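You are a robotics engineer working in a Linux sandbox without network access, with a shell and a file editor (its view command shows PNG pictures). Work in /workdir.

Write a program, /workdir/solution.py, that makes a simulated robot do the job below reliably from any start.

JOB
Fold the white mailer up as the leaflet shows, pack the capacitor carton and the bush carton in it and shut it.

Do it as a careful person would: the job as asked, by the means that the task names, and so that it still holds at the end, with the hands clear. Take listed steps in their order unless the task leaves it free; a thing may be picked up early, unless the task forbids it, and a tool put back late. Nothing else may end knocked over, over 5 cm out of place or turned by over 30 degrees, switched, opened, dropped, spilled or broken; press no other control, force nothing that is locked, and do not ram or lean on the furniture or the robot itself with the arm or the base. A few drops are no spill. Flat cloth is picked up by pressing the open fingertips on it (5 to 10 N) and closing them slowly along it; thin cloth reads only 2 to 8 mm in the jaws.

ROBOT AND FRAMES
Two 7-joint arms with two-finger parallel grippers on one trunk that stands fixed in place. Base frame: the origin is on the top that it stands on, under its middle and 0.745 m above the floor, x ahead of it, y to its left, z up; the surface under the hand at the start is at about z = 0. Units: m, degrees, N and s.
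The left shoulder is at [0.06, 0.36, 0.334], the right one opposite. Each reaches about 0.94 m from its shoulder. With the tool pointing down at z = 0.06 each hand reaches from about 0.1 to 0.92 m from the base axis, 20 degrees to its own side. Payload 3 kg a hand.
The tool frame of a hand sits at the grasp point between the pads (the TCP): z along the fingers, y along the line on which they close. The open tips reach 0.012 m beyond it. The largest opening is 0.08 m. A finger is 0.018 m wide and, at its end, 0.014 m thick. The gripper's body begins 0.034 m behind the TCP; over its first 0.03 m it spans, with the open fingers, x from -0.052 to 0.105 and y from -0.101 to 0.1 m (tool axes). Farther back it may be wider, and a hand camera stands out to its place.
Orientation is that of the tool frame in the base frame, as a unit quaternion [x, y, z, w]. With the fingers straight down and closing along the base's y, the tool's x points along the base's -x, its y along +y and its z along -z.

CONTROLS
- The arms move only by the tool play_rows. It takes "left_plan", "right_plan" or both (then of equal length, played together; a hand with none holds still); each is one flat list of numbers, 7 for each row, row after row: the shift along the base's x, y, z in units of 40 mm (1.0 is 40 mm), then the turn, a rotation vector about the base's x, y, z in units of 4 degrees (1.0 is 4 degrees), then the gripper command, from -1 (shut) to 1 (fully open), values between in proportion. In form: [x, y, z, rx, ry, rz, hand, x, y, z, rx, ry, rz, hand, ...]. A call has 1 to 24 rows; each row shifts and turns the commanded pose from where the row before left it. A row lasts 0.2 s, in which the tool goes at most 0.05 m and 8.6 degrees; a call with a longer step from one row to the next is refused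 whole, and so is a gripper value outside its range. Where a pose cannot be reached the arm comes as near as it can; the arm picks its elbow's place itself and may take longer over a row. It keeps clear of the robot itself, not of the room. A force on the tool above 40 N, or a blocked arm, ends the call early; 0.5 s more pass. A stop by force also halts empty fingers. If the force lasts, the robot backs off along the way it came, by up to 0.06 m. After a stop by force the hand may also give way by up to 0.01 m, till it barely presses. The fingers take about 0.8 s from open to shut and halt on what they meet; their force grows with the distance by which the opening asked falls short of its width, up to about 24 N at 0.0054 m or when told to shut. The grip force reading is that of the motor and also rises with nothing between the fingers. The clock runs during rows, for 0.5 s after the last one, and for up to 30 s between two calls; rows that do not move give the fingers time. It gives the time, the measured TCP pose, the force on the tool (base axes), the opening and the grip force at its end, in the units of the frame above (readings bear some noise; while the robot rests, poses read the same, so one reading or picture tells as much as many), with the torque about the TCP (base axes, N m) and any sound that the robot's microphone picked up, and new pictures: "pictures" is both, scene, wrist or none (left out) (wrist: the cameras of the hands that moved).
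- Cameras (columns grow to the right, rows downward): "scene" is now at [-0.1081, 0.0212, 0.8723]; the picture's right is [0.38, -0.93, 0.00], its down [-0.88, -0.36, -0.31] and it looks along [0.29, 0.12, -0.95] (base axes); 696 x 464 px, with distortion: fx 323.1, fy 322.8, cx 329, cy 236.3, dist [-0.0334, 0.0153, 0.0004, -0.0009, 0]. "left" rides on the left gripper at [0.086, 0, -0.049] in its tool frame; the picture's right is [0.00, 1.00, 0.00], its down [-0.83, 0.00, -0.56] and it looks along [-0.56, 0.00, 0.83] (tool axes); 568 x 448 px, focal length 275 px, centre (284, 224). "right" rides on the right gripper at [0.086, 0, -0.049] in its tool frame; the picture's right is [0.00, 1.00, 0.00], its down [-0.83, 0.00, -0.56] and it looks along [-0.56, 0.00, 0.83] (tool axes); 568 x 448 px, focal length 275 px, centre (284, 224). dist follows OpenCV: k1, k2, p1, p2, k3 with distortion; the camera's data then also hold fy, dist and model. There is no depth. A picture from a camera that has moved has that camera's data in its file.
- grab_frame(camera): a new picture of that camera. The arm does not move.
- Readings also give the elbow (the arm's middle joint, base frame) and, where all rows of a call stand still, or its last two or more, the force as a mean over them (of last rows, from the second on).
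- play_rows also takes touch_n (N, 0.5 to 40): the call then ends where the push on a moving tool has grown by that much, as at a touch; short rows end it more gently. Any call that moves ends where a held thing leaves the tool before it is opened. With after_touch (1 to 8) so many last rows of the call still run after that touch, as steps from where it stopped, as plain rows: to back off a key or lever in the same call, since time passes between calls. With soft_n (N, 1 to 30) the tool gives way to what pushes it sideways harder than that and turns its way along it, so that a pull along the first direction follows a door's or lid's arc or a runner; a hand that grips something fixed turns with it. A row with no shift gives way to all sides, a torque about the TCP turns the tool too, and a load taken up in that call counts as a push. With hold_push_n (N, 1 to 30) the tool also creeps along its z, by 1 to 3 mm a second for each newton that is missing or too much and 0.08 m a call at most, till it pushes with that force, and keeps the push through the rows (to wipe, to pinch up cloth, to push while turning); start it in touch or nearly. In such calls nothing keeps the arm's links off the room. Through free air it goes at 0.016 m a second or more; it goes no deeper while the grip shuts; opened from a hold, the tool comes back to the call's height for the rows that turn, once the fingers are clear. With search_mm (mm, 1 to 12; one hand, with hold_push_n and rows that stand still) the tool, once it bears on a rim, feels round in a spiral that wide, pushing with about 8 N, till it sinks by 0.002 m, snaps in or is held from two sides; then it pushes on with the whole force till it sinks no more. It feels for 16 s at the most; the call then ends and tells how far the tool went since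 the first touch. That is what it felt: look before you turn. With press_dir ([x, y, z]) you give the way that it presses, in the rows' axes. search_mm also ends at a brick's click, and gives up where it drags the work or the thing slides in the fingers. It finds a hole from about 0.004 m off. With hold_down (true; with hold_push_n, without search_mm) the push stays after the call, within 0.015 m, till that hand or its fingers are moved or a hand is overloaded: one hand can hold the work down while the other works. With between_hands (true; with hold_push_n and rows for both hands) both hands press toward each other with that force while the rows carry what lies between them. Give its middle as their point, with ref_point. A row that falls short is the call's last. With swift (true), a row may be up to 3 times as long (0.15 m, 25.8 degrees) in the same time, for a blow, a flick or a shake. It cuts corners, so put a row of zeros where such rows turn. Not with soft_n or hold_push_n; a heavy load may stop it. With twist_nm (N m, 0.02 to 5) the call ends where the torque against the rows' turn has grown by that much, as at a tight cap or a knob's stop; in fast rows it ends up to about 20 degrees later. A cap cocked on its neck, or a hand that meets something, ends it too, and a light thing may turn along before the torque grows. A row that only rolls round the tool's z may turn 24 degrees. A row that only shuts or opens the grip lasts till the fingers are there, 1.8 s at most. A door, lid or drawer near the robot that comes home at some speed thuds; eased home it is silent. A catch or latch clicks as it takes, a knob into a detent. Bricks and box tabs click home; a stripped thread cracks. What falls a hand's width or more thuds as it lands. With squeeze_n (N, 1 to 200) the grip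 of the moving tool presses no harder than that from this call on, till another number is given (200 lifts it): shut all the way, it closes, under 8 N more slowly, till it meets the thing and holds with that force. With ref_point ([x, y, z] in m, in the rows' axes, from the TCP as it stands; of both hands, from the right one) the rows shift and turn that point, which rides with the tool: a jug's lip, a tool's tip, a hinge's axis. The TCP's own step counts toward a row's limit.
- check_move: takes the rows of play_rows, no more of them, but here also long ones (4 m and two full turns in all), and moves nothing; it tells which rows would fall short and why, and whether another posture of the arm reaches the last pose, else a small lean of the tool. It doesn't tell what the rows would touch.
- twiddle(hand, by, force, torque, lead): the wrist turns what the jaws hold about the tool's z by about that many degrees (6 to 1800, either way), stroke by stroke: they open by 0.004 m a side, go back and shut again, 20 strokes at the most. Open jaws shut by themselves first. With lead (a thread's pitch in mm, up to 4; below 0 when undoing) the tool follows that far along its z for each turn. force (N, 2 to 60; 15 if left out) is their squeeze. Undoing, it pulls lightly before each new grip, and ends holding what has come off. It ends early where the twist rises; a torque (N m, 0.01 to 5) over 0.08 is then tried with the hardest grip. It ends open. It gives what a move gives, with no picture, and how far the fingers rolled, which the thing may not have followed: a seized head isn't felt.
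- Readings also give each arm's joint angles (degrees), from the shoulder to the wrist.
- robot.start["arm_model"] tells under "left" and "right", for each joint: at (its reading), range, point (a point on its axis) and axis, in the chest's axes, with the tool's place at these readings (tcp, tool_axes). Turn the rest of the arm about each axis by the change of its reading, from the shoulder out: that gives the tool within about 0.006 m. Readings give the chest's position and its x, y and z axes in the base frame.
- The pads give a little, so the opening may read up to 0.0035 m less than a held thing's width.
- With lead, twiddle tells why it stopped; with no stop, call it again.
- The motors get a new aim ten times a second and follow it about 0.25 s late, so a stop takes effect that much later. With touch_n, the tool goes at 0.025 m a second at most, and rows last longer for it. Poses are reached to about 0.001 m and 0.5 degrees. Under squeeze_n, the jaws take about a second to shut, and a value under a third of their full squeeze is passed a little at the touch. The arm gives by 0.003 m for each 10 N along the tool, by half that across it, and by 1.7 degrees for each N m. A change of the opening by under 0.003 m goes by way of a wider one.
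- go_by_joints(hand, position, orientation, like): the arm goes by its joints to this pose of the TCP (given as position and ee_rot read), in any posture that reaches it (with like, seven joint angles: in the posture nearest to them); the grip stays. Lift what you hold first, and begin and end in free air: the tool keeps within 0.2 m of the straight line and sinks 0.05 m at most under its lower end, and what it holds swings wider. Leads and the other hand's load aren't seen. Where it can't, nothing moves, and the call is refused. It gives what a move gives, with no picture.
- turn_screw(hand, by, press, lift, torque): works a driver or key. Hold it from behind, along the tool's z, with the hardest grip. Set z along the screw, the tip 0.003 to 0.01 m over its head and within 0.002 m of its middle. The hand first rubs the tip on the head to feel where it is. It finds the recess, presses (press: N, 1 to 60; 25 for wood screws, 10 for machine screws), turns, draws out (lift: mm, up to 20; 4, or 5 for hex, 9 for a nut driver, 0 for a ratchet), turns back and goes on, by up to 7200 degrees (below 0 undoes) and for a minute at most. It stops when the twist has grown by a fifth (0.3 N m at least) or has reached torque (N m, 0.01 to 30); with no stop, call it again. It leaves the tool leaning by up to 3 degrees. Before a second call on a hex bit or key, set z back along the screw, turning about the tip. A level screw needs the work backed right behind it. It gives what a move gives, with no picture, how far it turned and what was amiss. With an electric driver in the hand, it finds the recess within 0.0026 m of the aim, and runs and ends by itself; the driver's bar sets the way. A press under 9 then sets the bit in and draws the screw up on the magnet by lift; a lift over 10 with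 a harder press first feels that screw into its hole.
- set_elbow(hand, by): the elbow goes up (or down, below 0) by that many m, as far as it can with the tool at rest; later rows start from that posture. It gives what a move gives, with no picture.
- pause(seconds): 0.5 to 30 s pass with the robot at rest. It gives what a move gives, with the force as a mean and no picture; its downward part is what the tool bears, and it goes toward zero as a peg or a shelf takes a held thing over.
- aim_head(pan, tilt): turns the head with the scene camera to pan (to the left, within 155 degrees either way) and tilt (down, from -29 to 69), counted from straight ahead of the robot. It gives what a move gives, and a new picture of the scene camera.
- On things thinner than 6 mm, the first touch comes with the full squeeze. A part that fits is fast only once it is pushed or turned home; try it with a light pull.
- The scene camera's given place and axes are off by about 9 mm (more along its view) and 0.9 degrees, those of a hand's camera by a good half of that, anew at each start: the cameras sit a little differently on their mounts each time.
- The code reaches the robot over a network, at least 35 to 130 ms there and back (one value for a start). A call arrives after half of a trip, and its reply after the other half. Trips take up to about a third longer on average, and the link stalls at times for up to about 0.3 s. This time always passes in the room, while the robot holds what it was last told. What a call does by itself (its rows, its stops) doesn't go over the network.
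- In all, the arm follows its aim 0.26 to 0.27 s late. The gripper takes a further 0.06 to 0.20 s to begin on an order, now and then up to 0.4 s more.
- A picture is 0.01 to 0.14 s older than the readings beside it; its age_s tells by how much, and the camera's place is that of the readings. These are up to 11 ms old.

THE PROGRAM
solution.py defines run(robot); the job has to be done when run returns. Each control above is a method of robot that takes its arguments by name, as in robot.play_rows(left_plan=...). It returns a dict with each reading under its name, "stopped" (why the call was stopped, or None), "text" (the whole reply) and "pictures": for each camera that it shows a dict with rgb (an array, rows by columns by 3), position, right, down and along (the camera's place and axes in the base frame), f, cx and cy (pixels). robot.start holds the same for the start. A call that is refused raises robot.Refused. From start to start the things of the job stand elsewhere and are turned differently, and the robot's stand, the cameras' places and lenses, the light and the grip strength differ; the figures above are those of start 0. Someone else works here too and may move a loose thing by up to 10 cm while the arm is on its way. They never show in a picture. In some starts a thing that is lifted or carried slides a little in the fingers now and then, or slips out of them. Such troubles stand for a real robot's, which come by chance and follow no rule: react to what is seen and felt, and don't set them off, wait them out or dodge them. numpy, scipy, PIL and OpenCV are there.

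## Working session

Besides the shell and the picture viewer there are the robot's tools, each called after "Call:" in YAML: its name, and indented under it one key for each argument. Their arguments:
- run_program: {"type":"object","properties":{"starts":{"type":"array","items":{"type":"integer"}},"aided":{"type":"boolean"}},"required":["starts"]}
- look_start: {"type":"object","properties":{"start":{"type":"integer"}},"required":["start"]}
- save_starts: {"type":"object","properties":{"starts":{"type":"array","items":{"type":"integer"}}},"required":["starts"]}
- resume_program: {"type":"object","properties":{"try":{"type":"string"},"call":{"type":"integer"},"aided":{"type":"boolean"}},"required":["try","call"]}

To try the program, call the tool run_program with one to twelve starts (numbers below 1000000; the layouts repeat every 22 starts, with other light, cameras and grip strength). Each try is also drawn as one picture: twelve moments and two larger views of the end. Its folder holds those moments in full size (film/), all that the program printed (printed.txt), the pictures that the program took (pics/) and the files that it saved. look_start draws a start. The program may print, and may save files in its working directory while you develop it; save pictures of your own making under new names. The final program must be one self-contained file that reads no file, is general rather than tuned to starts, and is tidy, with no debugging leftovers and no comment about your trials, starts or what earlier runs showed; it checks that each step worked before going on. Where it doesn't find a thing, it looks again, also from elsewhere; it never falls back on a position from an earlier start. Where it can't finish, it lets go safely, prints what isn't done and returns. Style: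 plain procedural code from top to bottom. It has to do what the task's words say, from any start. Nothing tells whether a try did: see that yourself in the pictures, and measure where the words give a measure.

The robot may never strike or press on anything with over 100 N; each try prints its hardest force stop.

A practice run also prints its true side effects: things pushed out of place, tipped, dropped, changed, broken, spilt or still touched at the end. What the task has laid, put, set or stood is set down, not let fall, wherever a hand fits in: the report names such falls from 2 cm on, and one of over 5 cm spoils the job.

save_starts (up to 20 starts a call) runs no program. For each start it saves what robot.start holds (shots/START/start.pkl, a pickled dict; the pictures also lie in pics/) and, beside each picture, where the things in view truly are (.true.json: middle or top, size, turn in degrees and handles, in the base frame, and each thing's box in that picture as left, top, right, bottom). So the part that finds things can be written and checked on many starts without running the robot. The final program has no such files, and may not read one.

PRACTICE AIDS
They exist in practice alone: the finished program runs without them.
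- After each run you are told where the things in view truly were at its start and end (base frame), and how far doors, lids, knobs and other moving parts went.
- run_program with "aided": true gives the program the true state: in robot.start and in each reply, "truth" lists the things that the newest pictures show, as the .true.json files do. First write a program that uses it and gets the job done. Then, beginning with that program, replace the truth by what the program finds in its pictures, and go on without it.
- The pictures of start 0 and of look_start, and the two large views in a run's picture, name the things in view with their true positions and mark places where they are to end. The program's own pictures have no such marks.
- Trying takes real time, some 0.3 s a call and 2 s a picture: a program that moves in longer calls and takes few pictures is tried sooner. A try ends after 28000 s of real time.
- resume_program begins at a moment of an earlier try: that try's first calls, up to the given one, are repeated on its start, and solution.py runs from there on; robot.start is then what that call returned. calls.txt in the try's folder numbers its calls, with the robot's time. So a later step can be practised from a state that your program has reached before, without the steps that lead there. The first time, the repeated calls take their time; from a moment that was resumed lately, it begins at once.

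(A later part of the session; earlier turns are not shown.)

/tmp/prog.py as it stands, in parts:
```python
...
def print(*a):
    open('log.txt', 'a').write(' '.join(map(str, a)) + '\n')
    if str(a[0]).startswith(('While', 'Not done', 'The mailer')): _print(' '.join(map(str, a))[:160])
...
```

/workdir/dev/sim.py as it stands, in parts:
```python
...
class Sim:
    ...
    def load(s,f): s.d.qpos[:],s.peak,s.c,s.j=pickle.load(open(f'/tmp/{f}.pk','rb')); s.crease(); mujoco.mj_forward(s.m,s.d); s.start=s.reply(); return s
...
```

```bash
cd /workdir && cat /tmp/lrun.py; sed -n 1,400p dev/sim.py | cut -c1-260; cat src/b_model.py
```

```text
import sys,os; sys.path.insert(0,'/workdir/dev'); os.makedirs('/tmp/w',exist_ok=True); os.chdir('/tmp/w')
from sim import Sim
exec(open('/tmp/prog.py').read()); print=_print
import re
AM=eval(re.search(r'^AM = (.*)$',open('/workdir/dev/lib1.py').read(),re.M).group(1))
Sim.check_move=lambda s,**k:{'text':''}
def start(box,peaks={},kin=True):
    Sim.kin=kin; r=Sim(box,peaks); r.start['arm_model']=AM; r.start['pictures']={c:{'rgb':0} for c in ('scene','left','right')}; begin(r); from_truth(); return r
def _se(s,hand,by):
    import kin; p=measured(hand); js=[posture(hand,p,w) for w in range(-60,61,10)]
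    s.j[hand]=list(max(js,key=lambda j:kin.fk(hand,np.radians(j))[2][3][2])); return s.reply()
Sim.set_elbow=_se
import sim
OFF={**dict.fromkeys((1,14),(350,-450)),**dict.fromkeys((2,8,9,10,15),(350,-350)),**dict.fromkeys((7,12,13,17,18),(300,-400)),**dict.fromkeys((11,20),(400,-400))}
def layout(s):
    if s in OFF: x,y=OFF[s]; sim.BOXES['pole']=[((x+65,y+538,-99),(900,y+578,530))]
    else: sim.BOXES['pole']=[((-900,-578,-99),(-65,-538,530))]
_press=press
def press(*a): _press(*a); now.clicks=2
"""local stand-in: blank + two floating hands"""
import re, numpy as np, mujoco, cv2, pickle, kin
from scipy.spatial.transform import Rotation as Rot
from scipy.spatial import ConvexHull
def prism(p,z0=-1.5,z1=1.5): return [(x,y,z) for x,y in p for z in (z0,z1)]
def rect(x0,x1,y0,y1): return [(x0,y0),(x1,y0),(x1,y1),(x0,y1)]
PAN=[('white mailer',None,None,None,0,[rect(-52.5,52.5,-79,79)]+[rect(a,b,79*s,83*s) for s in (1,-1) for a,b in ((-52.5,-38.2),(-16.7,16.7),(38.2,52.5))]+[rect(-52.5,52.5,83*s,88*s) for s in (1,-1)]),
 ('front wall','white mailer',(52.5,0),(0,-1),170,[rect(52.5,111,-85,85)]),('back wall','white mailer',(-52.5,0),(0,1),170,[rect(-111.5,-52.5,-85,85)]),
 ('lid','back wall',(-111.5,0),(0,1),154,[rect(-212.5,-111.5,-77,77)]),
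 ('tuck flap','lid',(-212.5,0),(0,1),144,[[(x,y*s) for s in (1,-1) for x,y in ((-212.5,72),(-241,72),(-252,69),(-260,61),(-263,50))]])]
for s,n in ((1,'right'),(-1,'left')):
    for f,m in ((1,'front'),(-1,'back')):
        PAN.append((f'{n} {m} ear',m+' wall',(0,85*s),(s,0),53,[[(v*f,u*s) for u,v in ((85,55.5),(129,55.5),(132.5,59),(132.5,93),(108,107.5),(85,109))]]))
    PAN+=[(n+' outer wall','white mailer',(0,88*s),(s,0),107,[rect(-53.6,53.6,88*s,147.5*s)]),(n+' wall top',n+' outer wall',(0,147.5*s),(s,0),100,[rect(-50,50,147.5*s,154*s)]),
      (n+' inner wall',n+' wall top',(0,154*s),(s,0),99,[[(49.5,154*s),(47,209.5*s),(-47,209.5*s),(-49.5,154*s)],rect(18.5,36.5,209.5*s,212*s),rect(-36.5,-18.5,209.5*s,212*s)]),
      (n+' lid wing','lid',(0,77*s),(s,0),90,[[(-v,u*s) for u,v in ((77,113.5),(90,117.5),(105,129),(115,141),(125.5,156),(125.5,187),(77,204))]])]
def blk(x0,x1,y0,y1,h0,h1): return prism(rect(x0,x1,y0,y1),-h0,-h1)
cam=[tuple(np.array([86,0,-61.3])+a*np.array([-.83,0,-.56])+[0,b,0]+c*np.array([-.56,0,.83])) for a in (-21,21) for b in (-21,21) for c in (-20,4)]
HAND={'body':blk(-20,20,-100,100,46,47)+blk(-30,30,-100,100,85,112),'block':blk(-52,-30,-17,17,56,98),'cam':cam,'arm':blk(20,95,-15,15,85,108),'wrist':prism([(44*np.cos(a),44*np.sin(a)) for a in np.arange(12)*np.pi/6],-112,-260)}
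FING=lambda s:{'tip':blk(-9,9,0,14*s,0,18),'fin':blk(-8.5,8.5,2*s,13.5*s,17,18)+blk(-10,10,2*s,24*s,32,50)}
def build():
    A=[];M={}
    def g(n,v,ex=''):
        M[n]=V=np.array(v,float)
        if len(V)==8 and all(len(set(V[:,i]))==2 for i in range(3)): return f'<geom name="{n}" type="box" pos="{" ".join(map(str,V.mean(0)/1000))}" size="{" ".join(map(str,np.ptp(V,axis=0)/2000))}" {ex}/>'
        A.append(f'<mesh name="{n}" vertex="{" ".join(f"{c/1000:.5f}" for p in v for c in p)}"/>'); return f'<geom name="{n}" type="mesh" mesh="{n}" {ex}/>'
    def body(P):
        n,par,pos,ax,L,ps=P
        j='<freejoint/>' if par is None else f'<joint name="{n}" pos="{pos[0]/1000} {pos[1]/1000} 0" axis="{ax[0]} {ax[1]} 0" damping="{L*2e-5}" armature="2e-5" frictionloss="{L*0.85e-3*0.1}" solimpfriction="0.999 0.9999 0.001"/>'
        return f'<body name="{n}">{j}'+''.join(g(f'{n}#{i}',prism(p),'density="180" conaffinity="3"') for i,p in enumerate(ps))+''.join(body(Q) for Q in PAN if Q[1]==n)+'</body>'
    W=body(PAN[0]);E=''
    for h in ('left','right'):
        W+=f'<body name="{h}" gravcomp="1" pos="1 0 1"><freejoint name="{h}"/><inertial pos="0 0 0" mass="1" diaginertia=".01 .01 .01"/>'+''.join(g(f'{h[0].upper()}.{k}',v) for k,v in HAND.items())
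        for s in '+-': W+=f'<body name="{h}{s}" gravcomp="1"><joint name="{h}{s}" type="slide" axis="0 {s}1 0" range="0 .04" damping="300"/><inertial pos="0 0 0" mass=".1" diaginertia=".0001 .0001 .0001"/>'+''.join(g(f'{h[0].upper()}.{k}{s}',v) for k,v in FING
        W+=f'</body><body name="{h}5" mocap="true" pos="1 1 2"><geom name="{h[0].upper()}.bulge" size=".052" contype="2" conaffinity="0"/>'
        W+='</body>'; E+=f'<joint joint1="{h}+" joint2="{h}-"/>'
    x=f'<mujoco><compiler angle="radian"/><option timestep="0.002" integrator="implicitfast" cone="elliptic" impratio="50" noslip_iterations="4"><flag multiccd="enable"/></option><default><geom friction="0.35" solref="0.006 1" solimp="0.97 0.995 0.001"/></defa
    return mujoco.MjModel.from_xml_string(x),M
BOXES={'pole':[((365,138,-99),(900,178,530)),((415,88,-99),(900,128,530)),((415,188,-99),(900,228,530)),((-900,-578,-99),(-65,-538,530))],'shelf':[((440,400,-99),(900,900,900))],'post':[((-22,-22,0),(22,22,900))],'shirt':[((230,190,0),(400,400,60))]}
def spheres(h,j):
    p,R,P,A=kin.fk(h,np.radians(j)); P=P*1000; sg=1 if h=='right' else -1; e=P[4]+A[4]*384*np.sign((P[3]-P[4])@A[4]); L=lambda a,b,r,n=6:[np.r_[a+(b-a)*t,r] for t in np.linspace(0,1,n)]
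    tip=p*1000+R[:,2]*12.3; side=A[5]*sg
    out=L(P[1],P[2],60)+L(P[3]-55*A[3],P[3]+55*A[3],56,3)+L(e,(e+P[4])/2,58)+L((e+P[4])/2+70*side,P[4]+95*side,30)+L(P[4],P[4]+80*side,52,3)+L(tip-R[:,2]*125,tip-R[:,2]*258,44,4)
    return np.array(out+[np.r_[tip+R@v,0] for k in ('body','block','cam') for v in HAND[k]]+[np.r_[tip+R@[36*np.cos(a),36*np.sin(a),-301],4] for a in np.arange(16)*np.pi/8]+[np.r_[tip,9]])
def clear(h,j):
    X=spheres(h,j); C,r=X[:,:3],X[:,3]; o={k:min((np.linalg.norm(C-np.clip(C,a,b),axis=1)-r).min() for a,b in v) for k,v in BOXES.items()}
    m=(C[:,2]-r<265)&(C[:,1]-r<90); edge=np.interp(C[:,1],[-470,-450,-365,-345,-320,-272,-115,0,20,90],[900,425,400,345,342,354,383,360,375,375])
    o['leaf']=min(((edge+.577*C[:,2]-C[:,0])*.866-r)[m],default=99); return o
class Sim:
    class Refused(Exception): pass
    hide='tip./(front$|floor|.outer|.inner|.wing)|ear/.(outer|walltop|inner)'
    def __init__(s,box=(240,0,0),peaks={},hands=None):
        s.m,s.M=build(); s.d=d=mujoco.MjData(s.m); s.c={}; s.con={}; s.views=[]; s.sq={'left':24,'right':24}; s.j={'left':[0,0,0,130,0,50,-90],'right':[0,0,0,130,0,50,0]}; s.warn={}
        d.qpos[:3]=box[0]/1000,box[1]/1000,.0015; d.qpos[3:7]=np.roll(Rot.from_euler('z',box[2],degrees=True).as_quat(),1)
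        s.J=[s.m.joint(P[0]) for P in PAN[1:]]; s.qa=np.array([j.qposadr[0] for j in s.J]); s.ji=np.array([j.id for j in s.J]); s.My=np.array([P[4]*0.78e-3 for P in PAN[1:]])
        s.peak=np.radians([peaks.get(P[0],10) for P in PAN[1:]]); s.crease(); d.qpos[s.qa]=s.m.qpos_spring[s.qa]
        for h,y in (('left',.3),('right',-.38)): s.put(h,np.array([.48,y,.34]),Rot.from_euler('z',90 if y>0 else -180,degrees=True).as_matrix()@np.diag([1.,-1,-1]),.08)
        s.start=s.reply(); s.warn={}
    def save(s,f): pickle.dump((s.d.qpos,s.peak,s.c,s.j),open(f'/tmp/{f}.pk','wb'))
    def load(s,f): s.d.qpos[:],s.peak,s.c,s.j=pickle.load(open(f'/tmp/{f}.pk','rb')); s.crease(); mujoco.mj_forward(s.m,s.d); s.start=s.reply(); return s
    def arm(s,h,p,R):
        s.j[h],e,P=kin.ik(h,p,R,s.j[h]); j=s.j[h]; W=lambda k,v:s.warn.__setitem__(k,max(v,s.warn.get(k,0))); t=h[0].upper()
        if e>1e-3: W(t+'-SHORT',e*1000)
        if j[3]>172.5: W(t+'j4',j[3])
        if j[5]<-27: W(t+'j6-',-j[5])
        if abs(j[4])>75: W(t+'j5',abs(j[4]))
        for k,v in clear(h,j).items():
            if v<12: s.warn[t+k]=min(v,s.warn.get(t+k,99))
        s.d.mocap_pos[int(h=='right')]=P[4]+kin.fk(h,np.radians(j))[3][5]*(.08 if h=='right' else -.08)
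    def gaps(s):
        G={t:[s.m.geom(f'{t}.{k}').id for k in ('body','block','cam','wrist','bulge','fin+','fin-')] for t in 'LR'}
        d,a,b=min((mujoco.mj_geomDistance(s.m,s.d,a,b,.04,None),a,b) for a in G['L'] for b in G['R'])
        if 0!=d<min(.03,s.warn.get('gap',(1,))[0]): s.warn['gap']=(d,s.m.geom(a).name+s.m.geom(b).name)
    def put(s,h,p,R,g):
        s.arm(h,p,R)
        s.c[h]=[p,R,g]; s.d.joint(h).qpos[:]=np.r_[p+R[:,2]*.0123,np.roll(Rot.from_matrix(R).as_quat(),1)]
        for k in '+-': s.d.joint(h+k).qpos=g/2
        mujoco.mj_forward(s.m,s.d)
    def crease(s):
        s.peak=np.maximum(s.peak,s.d.qpos[s.qa]); rest=0.56*(s.peak-0.1745); s.m.qpos_spring[s.qa]=rest; s.m.jnt_stiffness[s.ji]=s.My/(s.peak-rest)
    kin=False; dev={}
    def run(s,to,n=100):
        if s.kin:
            for h in to: s.put(h,*to[h])
            return s.gaps()
        d=s.d; m=s.m; a={h:list(v) for h,v in s.c.items()}; s.c.update(to); H=[]; e=np.zeros(3); f6=np.zeros(6)
        m0=d.mocap_pos.copy()
        for h in to: s.arm(h,*to[h][:2])
        m1=d.mocap_pos.copy(); s.gaps()
        for h in a:
            t=np.arange(1,n+1)[:,None]/n; R=Rot.from_rotvec(t*Rot.from_matrix(s.c[h][1]@a[h][1].T).as_rotvec())*Rot.from_matrix(a[h][1])
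            H.append((m.joint(h).qposadr[0],m.joint(h).dofadr[0],a[h][0]+t*(s.c[h][0]-a[h][0])+R.apply([0,0,.0123]),np.ascontiguousarray(np.roll(R.as_quat(),1,1)),a[h][2]+t[:,0]*(s.c[h][2]-a[h][2]),s.sq[h]))
        for k in range(n):
            for q,v,P,Q,G,sq in H:
                d.qfrc_applied[v:v+3]=2700*(P[k]-d.qpos[q:q+3])-100*d.qvel[v:v+3]; mujoco.mju_subQuat(e,Q[k],d.qpos[q+3:q+7]); d.qfrc_applied[v+3:v+6]=34*e-1.1*d.qvel[v+3:v+6]
                d.qfrc_applied[v+6:v+8]=.75*min(max(4400*(G[k]-(G[k]<1e-4)*.005-d.qpos[q+7]-d.qpos[q+8]),-sq),24)
            d.mocap_pos[:]=m0+(m1-m0)*(k+1)/n; mujoco.mj_step(m,d)
            if k%5==0:
                s.crease()
                for i in range(d.ncon):
                    n1,n2=sorted(m.geom(g).name.split('#')[0] for g in d.contact[i].geom)
                    if n1[1]=='.' or 'table' not in (n1,n2):
                        mujoco.mj_contactForce(m,d,i,f6); s.con[n1,n2]=max(s.con.get((n1,n2),0),f6[0])
    def reply(s):
        d=s.d; r={'text':'','stopped':None,'chest position':[0,0,.334]}
        for h in s.c:
            b=d.body(h); R=b.xmat.reshape(3,3); p=b.xpos-R[:,2]*.0123; az=np.degrees(np.arctan2(R[1,0],R[0,0])); sg=1 if h=='left' else -1; az=(sg*az+110)%360-110
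            r.update({h+'_position':p,h+'_ee_rot':Rot.from_matrix(R).as_quat(),h+'_width':float(d.joint(h+'+').qpos[0]+d.joint(h+'-').qpos[0]),h+'_ft_force':2700*(p-s.c[h][0]),h+'_joint angles':s.j[h],h+'_finger_force':20*(s.c[h][2]<1e-4)})
        R=d.body('white mailer').xmat.reshape(3,3)
        r['truth']=[{'name':'white mailer','centre':d.qpos[:3].copy(),'yaw':90+np.degrees(np.arctan2(R[1,0],R[0,0])),'tilt':round(np.degrees(np.arccos(min(R[2,2],1))))}]+[{'name':j.name,'now':np.degrees(d.qpos[j.qposadr[0]])} for j in s.J]
        return r
    def play_rows(s,left_plan=None,right_plan=None,squeeze_n=None,**kw):
        pl={h:np.reshape(v,(-1,7)) for h,v in (('left',left_plan),('right',right_plan)) if v}
        if squeeze_n:
            for h in pl: s.sq[h]=min(squeeze_n,24)
        for i in range(len(next(iter(pl.values())))):
            if 'hold_push_n' in kw and not s.kin:
                h=next(iter(pl)); u=np.array(kw['press_dir']); pl[h][i,:3]+=u*(kw['hold_push_n']+s.reply()[h+'_ft_force']@u)*.0003/.04
            s.run({h:[s.c[h][0]+v[i,:3]*.04,Rot.from_rotvec(v[i,3:6]*4,degrees=True).as_matrix()@s.c[h][1],(v[i,6]+1)*.04] for h,v in pl.items()})
        s.run({},200); return s.reply()
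    def go_by_joints(s,hand,position,orientation,like=None):
        p,R=np.array(position),Rot.from_quat(orientation).as_matrix()
        if s.kin:
            p0=s.c[hand][0]
            for j in np.linspace(s.j[hand],like,6)[1:-1]:
                a,b,_,_=kin.fk(hand,np.radians(j)); s.j[hand]=j; s.dev={hand:np.linalg.norm(np.linspace(p0,p,50)-a,axis=1).min()*1000}; s.put(hand,a,b,s.c[hand][2]); s.gaps()
            s.dev={}
        s.j[hand]=like or s.j[hand]
        if np.linalg.norm(p-s.c[hand][0])<.04 and not s.kin: s.run({hand:[p,R,s.c[hand][2]]}); s.warn['~'+hand[0]]=s.warn.get('~'+hand[0],0)+1
        else: s.put(hand,p,R,s.c[hand][2]); s.gaps()
        return s.reply()
    def pause(s,seconds): s.run({},100); return s.reply()
    def grab_frame(s,camera): return s.reply()
    def contacts(s):
        ab=lambda n:n if n[1]=='.' else n.replace('right ','+').replace('left ','-').replace(' wall','').replace('white mailer','floor').replace('lid wing','wing').replace(' ','')
        o=' '.join(f'{ab(a)}/{ab(b)}:{f:.1f}' for (a,b),f in sorted(s.con.items()) if f>.15 and (a[:2]!=b[:2] or a[1]!='.') and not re.search(s.hide,ab(a)+'/'+ab(b))); s.con={}; o+=''.join(f' !{k}'+(f'{v[0]*1000:.0f}{v[1]}' if k=='gap' else f':{v:.0f}') for k,
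    def draw(s,tag='',views=((0,8),(90,8),(35,35)),size=320,sc=1.0,at=(0,0,60)):
        out=[]; c=s.d.qpos[:3]*1000+at
        for az,el in views:
            V=Rot.from_euler('zy',[-az,el],degrees=True).as_matrix(); im=np.full((size,size,3),255,np.uint8); zb=np.full((size,size),-1e9); yy,xx=np.mgrid[:size,:size]
            for n,v in s.M.items():
                b=s.d.body(s.m.geom(n).bodyid[0]); p=(v@b.xmat.reshape(3,3).T+b.xpos*1000-c)@V.T*sc; p=np.c_[size/2+p[:,1],size/2-p[:,2],p[:,0]]; H=ConvexHull(p)
                col=np.array((255,150,90) if n[:2]=='L.' else (110,110,255) if n[:2]=='R.' else (90,220,120) if 'ear' in n else (60,220,240) if 'wing' in n or 'tuck' in n else (240,170,240) if 'inner' in n else (220,220,220))
                for t,e in zip(H.simplices,H.equations):
                    if e[2]<1e-3: continue
                    mk=np.zeros((size,size),np.uint8); cv2.fillConvexPoly(mk,np.round(p[t,:2]).astype(np.int32),1); z=np.clip(-(e[0]*xx+e[1]*yy+e[3])/e[2],p[t,2].min(),p[t,2].max()); mk=(mk>0)&(z>zb); zb[mk]=z[mk]; im[mk]=col*(.62+.38*(e[:3]@[.4,-.7,.59]))
            cv2.putText(im,f'{tag} az{az}',(3,12),0,.4,(0,0,0)); out.append(im)
        s.views.append(np.vstack(out))
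    def write(s,f='/tmp/v.png'): n=min(len(v) for v in s.views); cv2.imwrite(f,np.hstack([v[:n] for v in s.views[-5:]]))


# ---------------------------------------------------------------- the mailer's shape

def make_panels():
    """Each panel of the flat blank: what it hangs on, its hinge, and its corners (x, y)."""
    def panel(parent, hinge, axis, corners, side=1):
        return SimpleNamespace(parent=parent, hinge=np.array([hinge[0], side * hinge[1], 1.5]),
                               axis=np.array([side * axis[0], axis[1], 0]),
                               corners=np.array(corners, float) * [1, side])

    def both(half):
        return half + [(x, -y) for x, y in half[::-1]]

    def across(half):
        return half + [(-x, y) for x, y in half[::-1]]

    panels = {
        'floor': panel(None, (0, 0), (0, 0), both([(52.5, 88), (-52.5, 88)])),
        'front': panel('floor', (52.5, 0), (0, -1),
                       both([(52.5, 85), (111, 85), (111, 11), (102, 6)])),
        'back': panel('floor', (-52.5, 0), (0, 1), both([(-52.5, 85), (-111.5, 85)])),
        'lid': panel('back', (-111.5, 0), (0, 1), both([(-111.5, 77), (-212.5, 77)])),
        'tuck': panel('lid', (-212.5, 0), (0, 1),
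                      both([(-212.5, 72), (-241, 72), (-252, 70), (-261, 62), (-263.5, 50)])),
    }
    ear = [(55.5, 85), (55.5, 129), (59, 132.5), (93, 132.5), (107.5, 108), (109, 85)]
    wing = [(-113.5, 77), (-117.5, 90), (-129, 105), (-141, 115), (-156, 125.5), (-187, 125.5),
            (-204, 77)]
    for side in (1, -1):
        flap = partial(panel, axis=(1, 0), side=side)
        panels['front ear', side] = flap('front', (0, 85), corners=ear)
        panels['back ear', side] = flap('back', (0, 85), corners=[(-x, y) for x, y in ear])
        panels['wing', side] = flap('lid', (0, 77), corners=wing)
        panels['outer', side] = flap('floor', (0, 88), corners=across([(53.6, 88), (53.6, 147.5)]))
        panels['top', side] = flap(('outer', side), (0, 147.5),
                                   corners=across([(50, 147.5), (50, 154)]))
        panels['inner', side] = flap(('top', side), (0, 154), corners=across(
            [(49.5, 154), (47, 209.5), (36.5, 209.5), (36.5, 212.5), (18.5, 212.5), (18.5, 209.5)]))
    return panels


PANELS = make_panels()
```

```bash
cd /workdir && grep -n "^def " src/b_vision.py; sed -n '/^def best_fit/,/^def carton_/p' src/b_vision.py | head -150; cat src/d_truth.py
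```

```text
1:def make_outline():
26:def carried_by(name):
38:def rigid(turns, shifts):
44:def panel_frames(folds):
60:def hand_blocks(hand, own):
71:def colour_gains(camera, rgb):
80:def take_view(camera):
108:def to_camera(view, places, mounts=None):
115:def project(view, matrices, points):
125:def sample(image, pixels):
132:def in_picture(view, pixels):
136:def first_hit(points, frames, blocks):
146:def slopes(view, blur):
157:def visible_edges(view, box, folds, chosen=slice(None)):
176:def edge_normals(pixels):
184:def agreement(view, pixels, blur):
194:def grid(*axes):
198:def fold_angles():
202:def best_places(view, places, folds, spacing, blur):
221:def best_folds(view, box, folds, doubts):
238:def edge_offsets(view, pixels, reach):
252:def refine(views, state, known, doubts, reaches):
272:def match(view, state):
280:def fit_mailer(view, place, doubts, spread):
294:def fold_doubts(worked_on):
306:def best_fit(view, outcome):
323:def locate(camera, outcomes):
333:def look(hand, pose, *outcomes, still=False):
343:def watch(hand, *outcomes, still=False):
347:def spot_blank(camera):
362:def find_mailer():
371:def calibrate(hand):
387:def fit_mount(views, spread):
400:def carton_probes(size, margin):
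415:def carton_evidence(view, name):
428:def fit_carton(view, evidence, size):
454:def spot_carton(name, *cameras):
470:def search_carton(name):
481:def find_carton(name):
def best_fit(view, outcome):
    """The best fit of the mailer to a picture, if the last step left it with about these folds."""
    now.fold.update(outcome)
    doubts, folds = fold_doubts(outcome), fold_angles()
    near, far = np.arange(-18, 19, 6), np.arange(-132, 133, 12)
    best = fit_mailer(view, now.box, doubts, 2 if now.holder else 6)
    places = best_places(view, now.box + grid(near, near, near / 2), folds, 6, 3)
    if best.share < .6:
        places += best_places(view, now.box + grid(far, far, far[4:-4] / 2), folds, 12, 6)
    for place in places:
        other = fit_mailer(view, place, doubts, 30)
        if other.evidence > best.evidence + 25:
            best = other
    debug_fit(view, best, outcome)  #D
    return best


def locate(camera, outcomes):
    """Bring the mailer's place and folds up to date from a new picture, if that shows it."""
    view = take_view(camera)
    fits = [best_fit(view, outcome) for outcome in outcomes or [{}]]
    best = max(fits, key=lambda fit: fit.evidence + 25 * (fit is fits[0]))
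    if best.share > .42:
        now.box, now.fold = best.state[:3], dict(zip(NAMES, best.state[3:-6]))
    return best.share > .42


def look(hand, pose, *outcomes, still=False):
    """Look at the mailer with a hand. Each outcome holds folds that the last step may have left."""
    if np.abs(pose - now.aim[hand]).max() > 1:
        glide(hand, pose)
    before = now.box
    check(any(locate(camera, outcomes) for camera in (hand, HAND[-SIDE[hand]], 'scene')),
          'the mailer is not to be seen')
    check(not still or np.linalg.norm((now.box - before)[:2]) < 15, 'the mailer has been moved')


def watch(hand, *outcomes, still=False):
    look(hand, WATCH[hand], *outcomes, still=still)


def spot_blank(camera):
    """Find the flat blank anywhere on the table, if this camera shows it."""
    view = take_view(camera)
    places = grid(np.arange(-60, 660, 20), np.arange(-660, 660, 20), np.arange(-90, 270, 10))
    middles = project(view, to_camera(view, places), np.array([[[0, 0, 3, 1]]]))[:, 0]
    now.box = places.mean(0)
    places = np.r_[places[:1], places[sample(view.pale, middles) > .4]]
    best = max((fit_mailer(view, place, np.full(len(NAMES), .1), 3000)
                for place in best_places(view, places, fold_angles(), 20, 6)),
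               key=lambda fit: fit.evidence)
    debug_fit(view, best, ())  #D
    now.box = best.state[:3]
    return best.share > .42


def find_mailer():
    for lookout in (PARK['left'], LOOKOUT):
        glide('left', lookout)
        if spot_blank('scene') or spot_blank('left'):
            return glide('left', PARK['left'])
        now.robot.aim_head(pan=-20, tilt=69)
    raise Trouble('the blank is not to be seen')


def calibrate(hand):
    """Find out how a hand's camera sits on its mount, from three pictures of the flat blank."""
    if hand == 'right':
        glide('left', PARK['left'])
        glide('right', ASIDE)
    views = []
    for x, y, heading in [*now.box[:2], 0] + np.array([(100, 0, 90), (100, 0, 0), (80, 120, 20)]):
        glide(hand, [x, y, 170, SIDE[hand] * heading, 0, 0, 80])
        views.append(take_view(hand))
    look(hand, now.aim[hand])
    fit_mount(views, 20)
    if hand == 'right':
        glide('right', ASIDE)
        fit_mount([take_view('scene')], .5)


def fit_mount(views, spread):
    camera = views[0].camera
    known = np.r_[now.box, np.zeros(len(NAMES) + 6)]
    doubts = np.r_[spread, spread, spread / 4, [.1] * len(NAMES), MOUNT_DOUBTS]
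    state = refine(views, known, known, doubts, (14, 10, 6, 4, 3, 2, 2, 2))
    print('   mount', camera, state[-6:], [round(match(view, state)[1], 2) for view in views])  #D
    check(all(match(view, state)[1] > .45 for view in views), 'the pictures do not agree')
    now.box, now.mounts[camera] = state[:3], state[-6:]
    now.calibrated.add(camera)


# ---------------------------------------------------------------- seeing the cartons

def carton_probes(size, margin):


def colour_gains(*a): return 1
def snap(camera, tag=''):
    r = now.robot.grab_frame(camera=camera); take_truth(r); save_view(r, camera, tag); return r
def from_truth():
    b = true_box(); b[2] = now.box[2] + wrap(b[2] - now.box[2]); now.box = b
    for k, v in true_folds().items(): now.fold[k] = v
def watch(hand, *outcomes, still=False): look(hand, WATCH[hand], *outcomes, still=still)
def look(hand, pose, *outcomes, still=False):
    pose = np.array(pose, float); expected = outcomes[0] if outcomes else {}
    if np.abs(pose - now.aim[hand]).max() > 1: glide(hand, pose)
    now.fold.update(expected)
    before = now.box.copy(); snap(hand, expected); from_truth()
    check(not still or np.linalg.norm(now.box[:2] - before[:2]) < 15, 'the mailer has been moved')
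def grid(*axes): return np.stack(np.meshgrid(*axes), -1).reshape(-1, len(axes))
def find_mailer(): snap('scene'); from_truth()
def calibrate(hand):
    side = SIDE[hand]
    if hand == 'right': glide('left', PARK['left']); glide('right', ASIDE)
    for x, y, heading in ((100, 0, 90), (100, 0, 0), (80, 120, 20)):
        look(hand, [*(now.box[:2] + [x, y]), 170, side * heading, 0, 0, 80])
    if hand == 'right': glide('right', ASIDE)
def spot_carton(name, camera):
    snap(camera, name); t = D.T.get(name)
    if not t: return False
    now.cartons[name] = SimpleNamespace(place=np.array([t['centre'][0]*1000, t['centre'][1]*1000, t['yaw']]), size=CARTONS[name]); return True
def search_carton(name):
    for c in ('scene', 'left', 'right'):
        if spot_carton(name, c) and name == 'bush carton': return
def find_carton(name):
    approach(now.cartons[name].place); spot_carton(name, 'right')
```

```bash
cd /workdir && cat > /tmp/lay.py <<'E'
import json,glob,numpy as np
def things(s):
    T={}
    for f in glob.glob(f'/workdir/shots/{s}/pics/*.true.json'):
        d=json.load(open(f))
        for t in (d if isinstance(d,list) else d.get('things',d.get('truth'))): T[t['name']]=t
    return T
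if __name__=='__main__':
  for s in range(22):
    T=things(s); m=T['white mailer']; I=lambda t:f"({t['centre'][0]*1000:.0f},{t['centre'][1]*1000:.0f},{t.get('yaw',0):.0f})"
    o=[f"{n[:14]}{I(t)}" for n,t in T.items() if 'centre' in t and not n.startswith('white mailer')]
    print(s,f"M({m['centre'][0]*1000:.0f},{m['centre'][1]*1000:.0f},{(m['yaw']-90+110)%360-110:.0f})",*o)
E
python3 /tmp/lay.py | cut -c1-200; grep -h "slot (\|slot None" runs/12[4-8]*/log.txt | head -70; ls runs | tail -40 | tr '\n' ' '
```

```text
0 M(190,-55,21) capacitor cart(35,228,-47) bush carton(170,215,-129) mailer leaflet(495,-199,-80) yellow t-shirt(311,308,0) switch base le(579,662,-90) green shorts(601,264,0)
1 M(283,-330,33) capacitor cart(134,-583,-54) bush carton(171,-707,13) yellow t-shirt(39,-758,0) green shorts(-251,-714,0)
2 M(250,-258,35) capacitor cart(358,-537,131) bush carton(259,-539,-61) yellow t-shirt(39,-658,0) switch base le(-229,-1012,90) green shorts(-251,-614,0)
3 M(186,-77,72) capacitor cart(96,127,58) bush carton(183,126,136) green shorts(601,264,0) mailer leaflet(519,-118,-93) yellow t-shirt(311,308,0) switch base le(579,662,-90)
4 M(132,-86,181) capacitor cart(167,244,-69) bush carton(210,151,-71) mailer leaflet(519,-132,-108) yellow t-shirt(311,308,0) green shorts(601,264,0)
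5 M(169,-24,69) capacitor cart(13,199,-82) bush carton(138,209,47) yellow t-shirt(311,308,0) mailer leaflet(483,-140,-103) green shorts(601,265,0) switch base le(578,662,-90)
6 M(195,-129,55) capacitor cart(130,210,10) bush carton(24,174,154) mailer leaflet(501,-177,-89) green shorts(601,265,0) yellow t-shirt(311,308,0)
7 M(199,-273,-10) capacitor cart(285,-654,165) bush carton(132,-670,44) yellow t-shirt(-11,-708,0)
8 M(209,-199,10) capacitor cart(313,-525,-157) bush carton(312,-661,-179)
9 M(198,-287,3) capacitor cart(329,-519,109) bush carton(195,-678,-143) yellow t-shirt(39,-658,0) switch base le(-229,-1012,90) green shorts(-251,-614,0)
10 M(234,-220,26) capacitor cart(280,-698,-171) bush carton(238,-570,-155)
11 M(244,-288,-58) capacitor cart(289,-556,143) bush carton(200,-568,-174) yellow t-shirt(89,-708,0) switch base le(-179,-1062,90) green shorts(-201,-664,0)
12 M(208,-271,-25) capacitor cart(236,-744,-161) bush carton(184,-593,-166) yellow t-shirt(-11,-708,0)
13 M(221,-276,-29) capacitor cart(145,-562,86) bush carton(279,-517,-139) yellow t-shirt(-11,-708,0) green shorts(-301,-664,0)
14 M(283,-330,-7) capacitor cart(321,-609,-71) bush carton(257,-694,-164) yellow t-shirt(39,-758,0) green shorts(-251,-714,0)
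15 M(279,-248,-24) capacitor cart(313,-474,36) bush carton(214,-675,173)
16 M(184,-14,104) capacitor cart(56,179,145) bush carton(140,196,85) mailer leaflet(496,-129,-96) yellow t-shirt(311,308,0) green shorts(601,265,0)
17 M(231,-269,29) capacitor cart(282,-594,35) bush carton(251,-683,106) yellow t-shirt(-11,-708,0) switch base le(-279,-1062,90)
18 M(211,-292,-12) capacitor cart(172,-611,-172) bush carton(182,-751,-14) yellow t-shirt(-11,-708,0) patterned penc(746,217,-90)
19 M(183,-98,42) capacitor cart(38,157,-174) bush carton(143,163,113) green shorts(601,265,0) mailer leaflet(501,-194,-78) yellow t-shirt(311,308,0) switch base le(578,662,-90)
20 M(292,-315,15) capacitor cart(239,-620,-25) bush carton(384,-581,-111) yellow t-shirt(89,-708,0) green shorts(-201,-665,0) switch base le(-179,-1062,90)
21 M(212,-83,56) capacitor cart(122,206,-121) bush carton(25,169,49) mailer leaflet(537,-131,-100) green shorts(601,265,0) yellow t-shirt(311,308,0) switch base le(578,662,-90)
   slot (1, -1) 6 6 [ 209.2 -272.1  -24.7]
   slot (1, 1) 6 6 [ 250.7 -257.6   34.5]
   slot (1, 1) 6 6 [ 293.5 -313.5   14. ]
   slot (1, 1) 6 14 [132.4 -86.2 181.4]
   slot None 0 14 [132.5 -86.4 181.3]
   slot (-1, -1) 12 12 [ 112.3 -118.7  153. ]
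   slot (-1, -1) 12 12 [ 111.9 -119.1  153. ]
   slot (-1, -1) 12 12 [ 112.  -119.   152.9]
   slot (1, -1) 5 5 [ 200.3 -273.1  -10.6]
   slot (1, 1) 6 6 [ 250.6 -257.4   34.4]
   slot (1, 1) 6 6 [187.4 -76.6  72.3]
   slot (1, 1) 7 7 [169.4 -23.9  69. ]
   slot (1, 1) 3 3 [ 210.2 -198.6    9.4]
   slot (1, 1) 9 9 [184.9 -14.6 103.9]
   slot (1, 1) 6 14 [132.2 -85.8 181.3]
   slot None 0 14 [132.2 -86.  181.3]
   slot (1, 1) 5 13 [130.3 -91.2 177.5]
   slot None 0 13 [130.3 -91.2 177.5]
   slot (1, 1) 5 13 [126.2 -99.7 170.6]
   slot (1, 1) 5 13 [ 126.2 -100.1  170.6]
   slot (1, 1) 5 5 [213.3 -83.4  55.7]
   slot (1, 1) 5 5 [ 195.2 -129.3   55.2]
   slot (1, -1) 5 5 [ 200.4 -273.4  -10.5]
   slot (1, 1) 5 5 [ 234.8 -219.3   26.2]
   slot (1, -1) 6 6 [ 221.7 -275.8  -28.6]
   slot (1, 1) 5 5 [ 280.6 -247.8  -24.1]
   slot None 0 6 [ 232.  -268.3   28.6]
   slot None 0 6 [ 232.2 -268.2   28.7]
   slot None 0 6 [ 232.1 -268.2   28.7]
   slot None 0 6 [ 232.1 -268.2   28.7]
   slot (1, -1) 5 5 [ 212.3 -291.5  -12.4]
   slot (1, 1) 4 4 [183.5 -97.6  41.6]
   slot (1, 1) 4 4 [191.3 -56.2  20.2]
   slot (1, 1) 6 6 [187.2 -76.4  72.1]
   slot (1, 1) 6 6 [189.5 -70.9  70.9]
   slot (1, 1) 3 3 [ 209.9 -198.2    9.4]
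   slot None 0 14 [132.1 -86.3 181.3]
   slot (1, 1) 4 12 [ 109.3 -117.4  153. ]
   slot None 0 12 [ 109.3 -117.5  152.9]
   slot (1, 1) 10 10 [  76.8 -132.   123.7]
   slot None 0 10 [  76.8 -132.7  123.7]
   slot (1, 1) 9 9 [  69.5 -134.2  116. ]
   slot None 0 9 [  69.3 -133.8  115.9]
   slot (1, 1) 9 9 [  69.1 -134.   115.9]
   slot None 0 9 [  68.2 -132.7  115.5]
   slot (1, 1) 9 9 [  68.1 -132.9  115.5]
   slot None 0 9 [  68.4 -134.9  115.9]
   slot (1, 1) 8 8 [ 284.4 -329.4   32.6]
   slot None 0 8 [ 283.5 -329.9   32.8]
   slot (1, 1) 8 8 [ 283.8 -330.2   32.8]
   slot None 0 8 [ 282.6 -330.7   33.2]
   slot (1, 1) 8 8 [ 282.5 -330.5   33.2]
   slot None 0 8 [ 283.7 -330.    32.9]
   slot (1, 1) 8 8 [ 283.7 -329.8   32.9]
   slot None 0 5 [ 199.  -287.2    2.4]
   slot None 0 5 [ 199.2 -287.4    2.5]
   slot None 0 5 [ 199.1 -287.2    2.5]
   slot None 0 5 [ 199.4 -287.7    2.5]
116_start7 117_start14 118_start14 119_start14 120_start14 121_start14 122_start14 123_start14 124_start0 124_start12 124_start19 124_start2 124_start20 124_start4 124_start6 124_start7 127_start19 127_start2 127_start22 127_start25 127_start27 127_start30 127_start38 127_start4 127_start43 127_start45 127_start6 127_start7 128_start10 128_start13 128_start15 128_start17 128_start18 128_start19 128_start22 128_start25 128_start30 128_start4 128_start45 128_start9 
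```

```bash
cd /workdir && for d in runs/12[4-8]_*; do grep -B3 "^  slot l" $d/log.txt | grep -v "^--" | awk -v d=${d#runs/} '/slot \(/{g=$2 $3} / v[0-9]+l/{e=$0; sub(/.*e\[/,"e[",e)} /^  slot l/{print d,g,e,$0}' | cut -c1-170; done
```

```text
124_start12 (1,-1) e[-0.8 -0.8 0.2] p1   slot l 1,76,6 F -1,1,5 w31  @208,-272,-25 t0 J 68,38,4,118,95,21,46 
124_start2 (1,1) e[-1.6 1.9 -0.6] p1   slot l 1,87,6 F 0,-1,3 w32  @250,-257,35 t0 J 57,52,18,89,-4,74,20 
124_start20 (1,1) e[-1.6 3.2 -1. ] p2   slot l -1,85,6 F 0,-0,3 w31  @291,-315,14 t0 J 77,65,-9,62,5,89,-7 
124_start4 (-1,-1) e[ 1.2 1.7 -0. ] p1   slot l 1,-87,10 F -0,-0,-0 w0  @111,-119,153 t0 J 82,30,2,129,-24,54,-13 
124_start4 (-1,-1) e[ 1.2 1.6 -0. ] p1   slot l 0,-86,9 F -0,-0,-0 w0  @111,-119,153 t0 J 83,30,1,129,-23,54,-14 
124_start4 (-1,-1) e[1.4 1.7 0. ] p1   slot l -0,-86,7 F -0,0,0 w31  @111,-120,153 t0 J 84,30,-0,129,-23,53,-14 
124_start7 (1,-1) e[ 0. -0.4 -0.3] p1   slot l 1,75,6 F -0,-0,4 w32  @200,-273,-10 t0 J 75,37,2,118,121,14,38 
127_start2 (1,1) e[-2.  1.5 -0.7] p1   slot l 1,86,6 F 1,-1,3 w31  @250,-257,34 t0 J 57,52,19,89,-5,74,20 
127_start25 (1,1) e[-0.7 -0.6 0.1] p1   slot l -0,87,6 F 1,0,4 w31  @187,-77,72 t0 J 69,28,6,135,39,45,22 
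127_start27 (1,1) e[-1.9 -0.3 -0. ] p0   slot l -1,86,6 F 1,-0,4 w31  @169,-26,69 t0 J 68,23,8,145,40,41,17 
127_start30 (1,1) e[-0.1 2.4 -0.6] p1   slot l -1,85,6 F 0,-1,6 w31  @209,-199,10 t0 J 57,44,20,106,-17,69,7 
127_start38 (1,1) e[-1.8 -1.6 -0.3] p1   slot l 0,86,6 F -1,0,7 w31  @184,-14,104 t0 J 64,24,12,145,70,33,22 
127_start4 (1,1) e[-0.9 -2.9 -0.5] p0   slot l 0,86,10 F -0,0,0 w0  @126,-100,171 t0 J 73,40,4,138,-21,-32,-183 
127_start4 (1,1) e[-1. -3.1 -0.5] p0   slot l 1,87,10 F 0,-0,0 w0  @126,-100,171 t0 J 75,40,2,138,-22,-33,-181 
127_start43 (1,1) e[-1.7 0.2 -0.2] p1   slot l -0,86,6 F 1,0,4 w31  @212,-84,56 t0 J 67,29,4,132,24,50,16 
127_start6 (1,1) e[-1.7 -0.7 0. ] p0   slot l -0,87,6 F -0,0,4 w31  @195,-130,55 t0 J 73,33,2,124,26,54,19 
127_start7 (1,-1) e[-0.4 0.2 -0.2] p1   slot l 1,76,6 F 0,-0,3 w32  @199,-273,-10 t0 J 76,37,2,118,121,15,38 
128_start10 (1,1) e[-1.8 2.1 0.2] p1   slot l 0,87,6 F -0,-0,0 w31  @235,-220,26 t0 J 52,48,24,100,-13,71,18 
128_start13 (1,-1) e[-0.3 0.6 0.5] p1   slot l 0,75,6 F -0,0,3 w31  @222,-276,-29 t0 J 67,39,2,116,87,25,49 
128_start15 (1,1) e[ 0.8 1.8 -0.2] p2   slot l 0,87,6 F -0,0,3 w31  @281,-249,-24 t0 J 80,50,-11,92,-16,66,-32 
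128_start18 (1,-1) e[-0.5 -0.2 -0.3] p1   slot l 0,74,6 F -0,-0,3 w31  @212,-293,-12 t0 J 75,39,1,115,111,15,45 
128_start19 (1,1) e[-2.3 0.9 -0.5] p1   slot l 0,86,6 F 0,1,4 w31  @185,-99,41 t0 J 72,30,2,130,17,53,12 
128_start22 (1,1) e[-0.9 2.3 0.2] p1   slot l -0,86,6 F -0,0,4 w31  @191,-58,20 t0 J 64,27,8,137,-3,52,5 
128_start25 (1,1) e[-0.8 -1.4 -0.1] p1   slot l -1,86,8 F -2,0,9 w0  @188,-75,72 t0 J 69,28,6,135,38,45,22 
128_start25 (1,1) e[-1.5 -0.5 -0.3] p1   slot l -0,86,6 F 1,1,5 w31  @191,-72,71 t0 J 69,28,5,136,37,45,21 
128_start30 (1,1) e[-0.8 2. -0.7] p1   slot l -0,86,6 F -1,1,6 w31  @210,-201,9 t0 J 57,44,20,106,-18,70,6 
128_start4 (1,1) e[-1.6 -2.3 -0.2] p1   slot l 0,87,8 F 1,-1,9 w0  @109,-119,153 t0 J 103,35,-12,124,120,23,42 
128_start4 (1,1) e[-2.2 -2. -0.5] p1   slot l -0,86,8 F 1,0,9 w0  @77,-133,124 t0 J 79,34,14,126,89,21,38 
128_start4 (1,1) e[-2.6 -1.4 0.1] p0   slot l -1,86,8 F 2,-1,9 w0  @69,-136,116 t0 J 81,33,13,127,82,24,39 
128_start4 (1,1) e[-2.8 -1.3 -0.1] p0   slot l -0,86,8 F 2,-1,9 w0  @69,-136,116 t0 J 82,33,13,127,82,24,39 
128_start4 (1,1) e[-2.7 -1.1 0.5] p1   slot l -1,86,8 F 2,-1,9 w0  @68,-134,116 t0 J 81,33,13,127,82,24,39 
128_start45 (1,1) e[-0.1 2.2 -0.4] p1   slot l -0,86,8 F -0,-0,7 w0  @284,-330,33 t0 J 74,68,-6,56,13,91,9 
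128_start45 (1,1) e[-0.9 1.8 -0.2] p1   slot l -0,86,8 F 0,-1,7 w0  @283,-331,33 t0 J 76,68,-8,55,15,92,9 
128_start45 (1,1) e[-0.1 1.7 0.2] p1   slot l 0,85,8 F 0,-1,7 w0  @281,-332,33 t0 J 76,68,-8,54,15,92,9 
128_start45 (1,1) e[-0.  1.7 -0.1] p2   slot l -0,86,6 F 0,0,4 w31  @284,-332,33 t0 J 76,68,-8,55,15,92,9 
```

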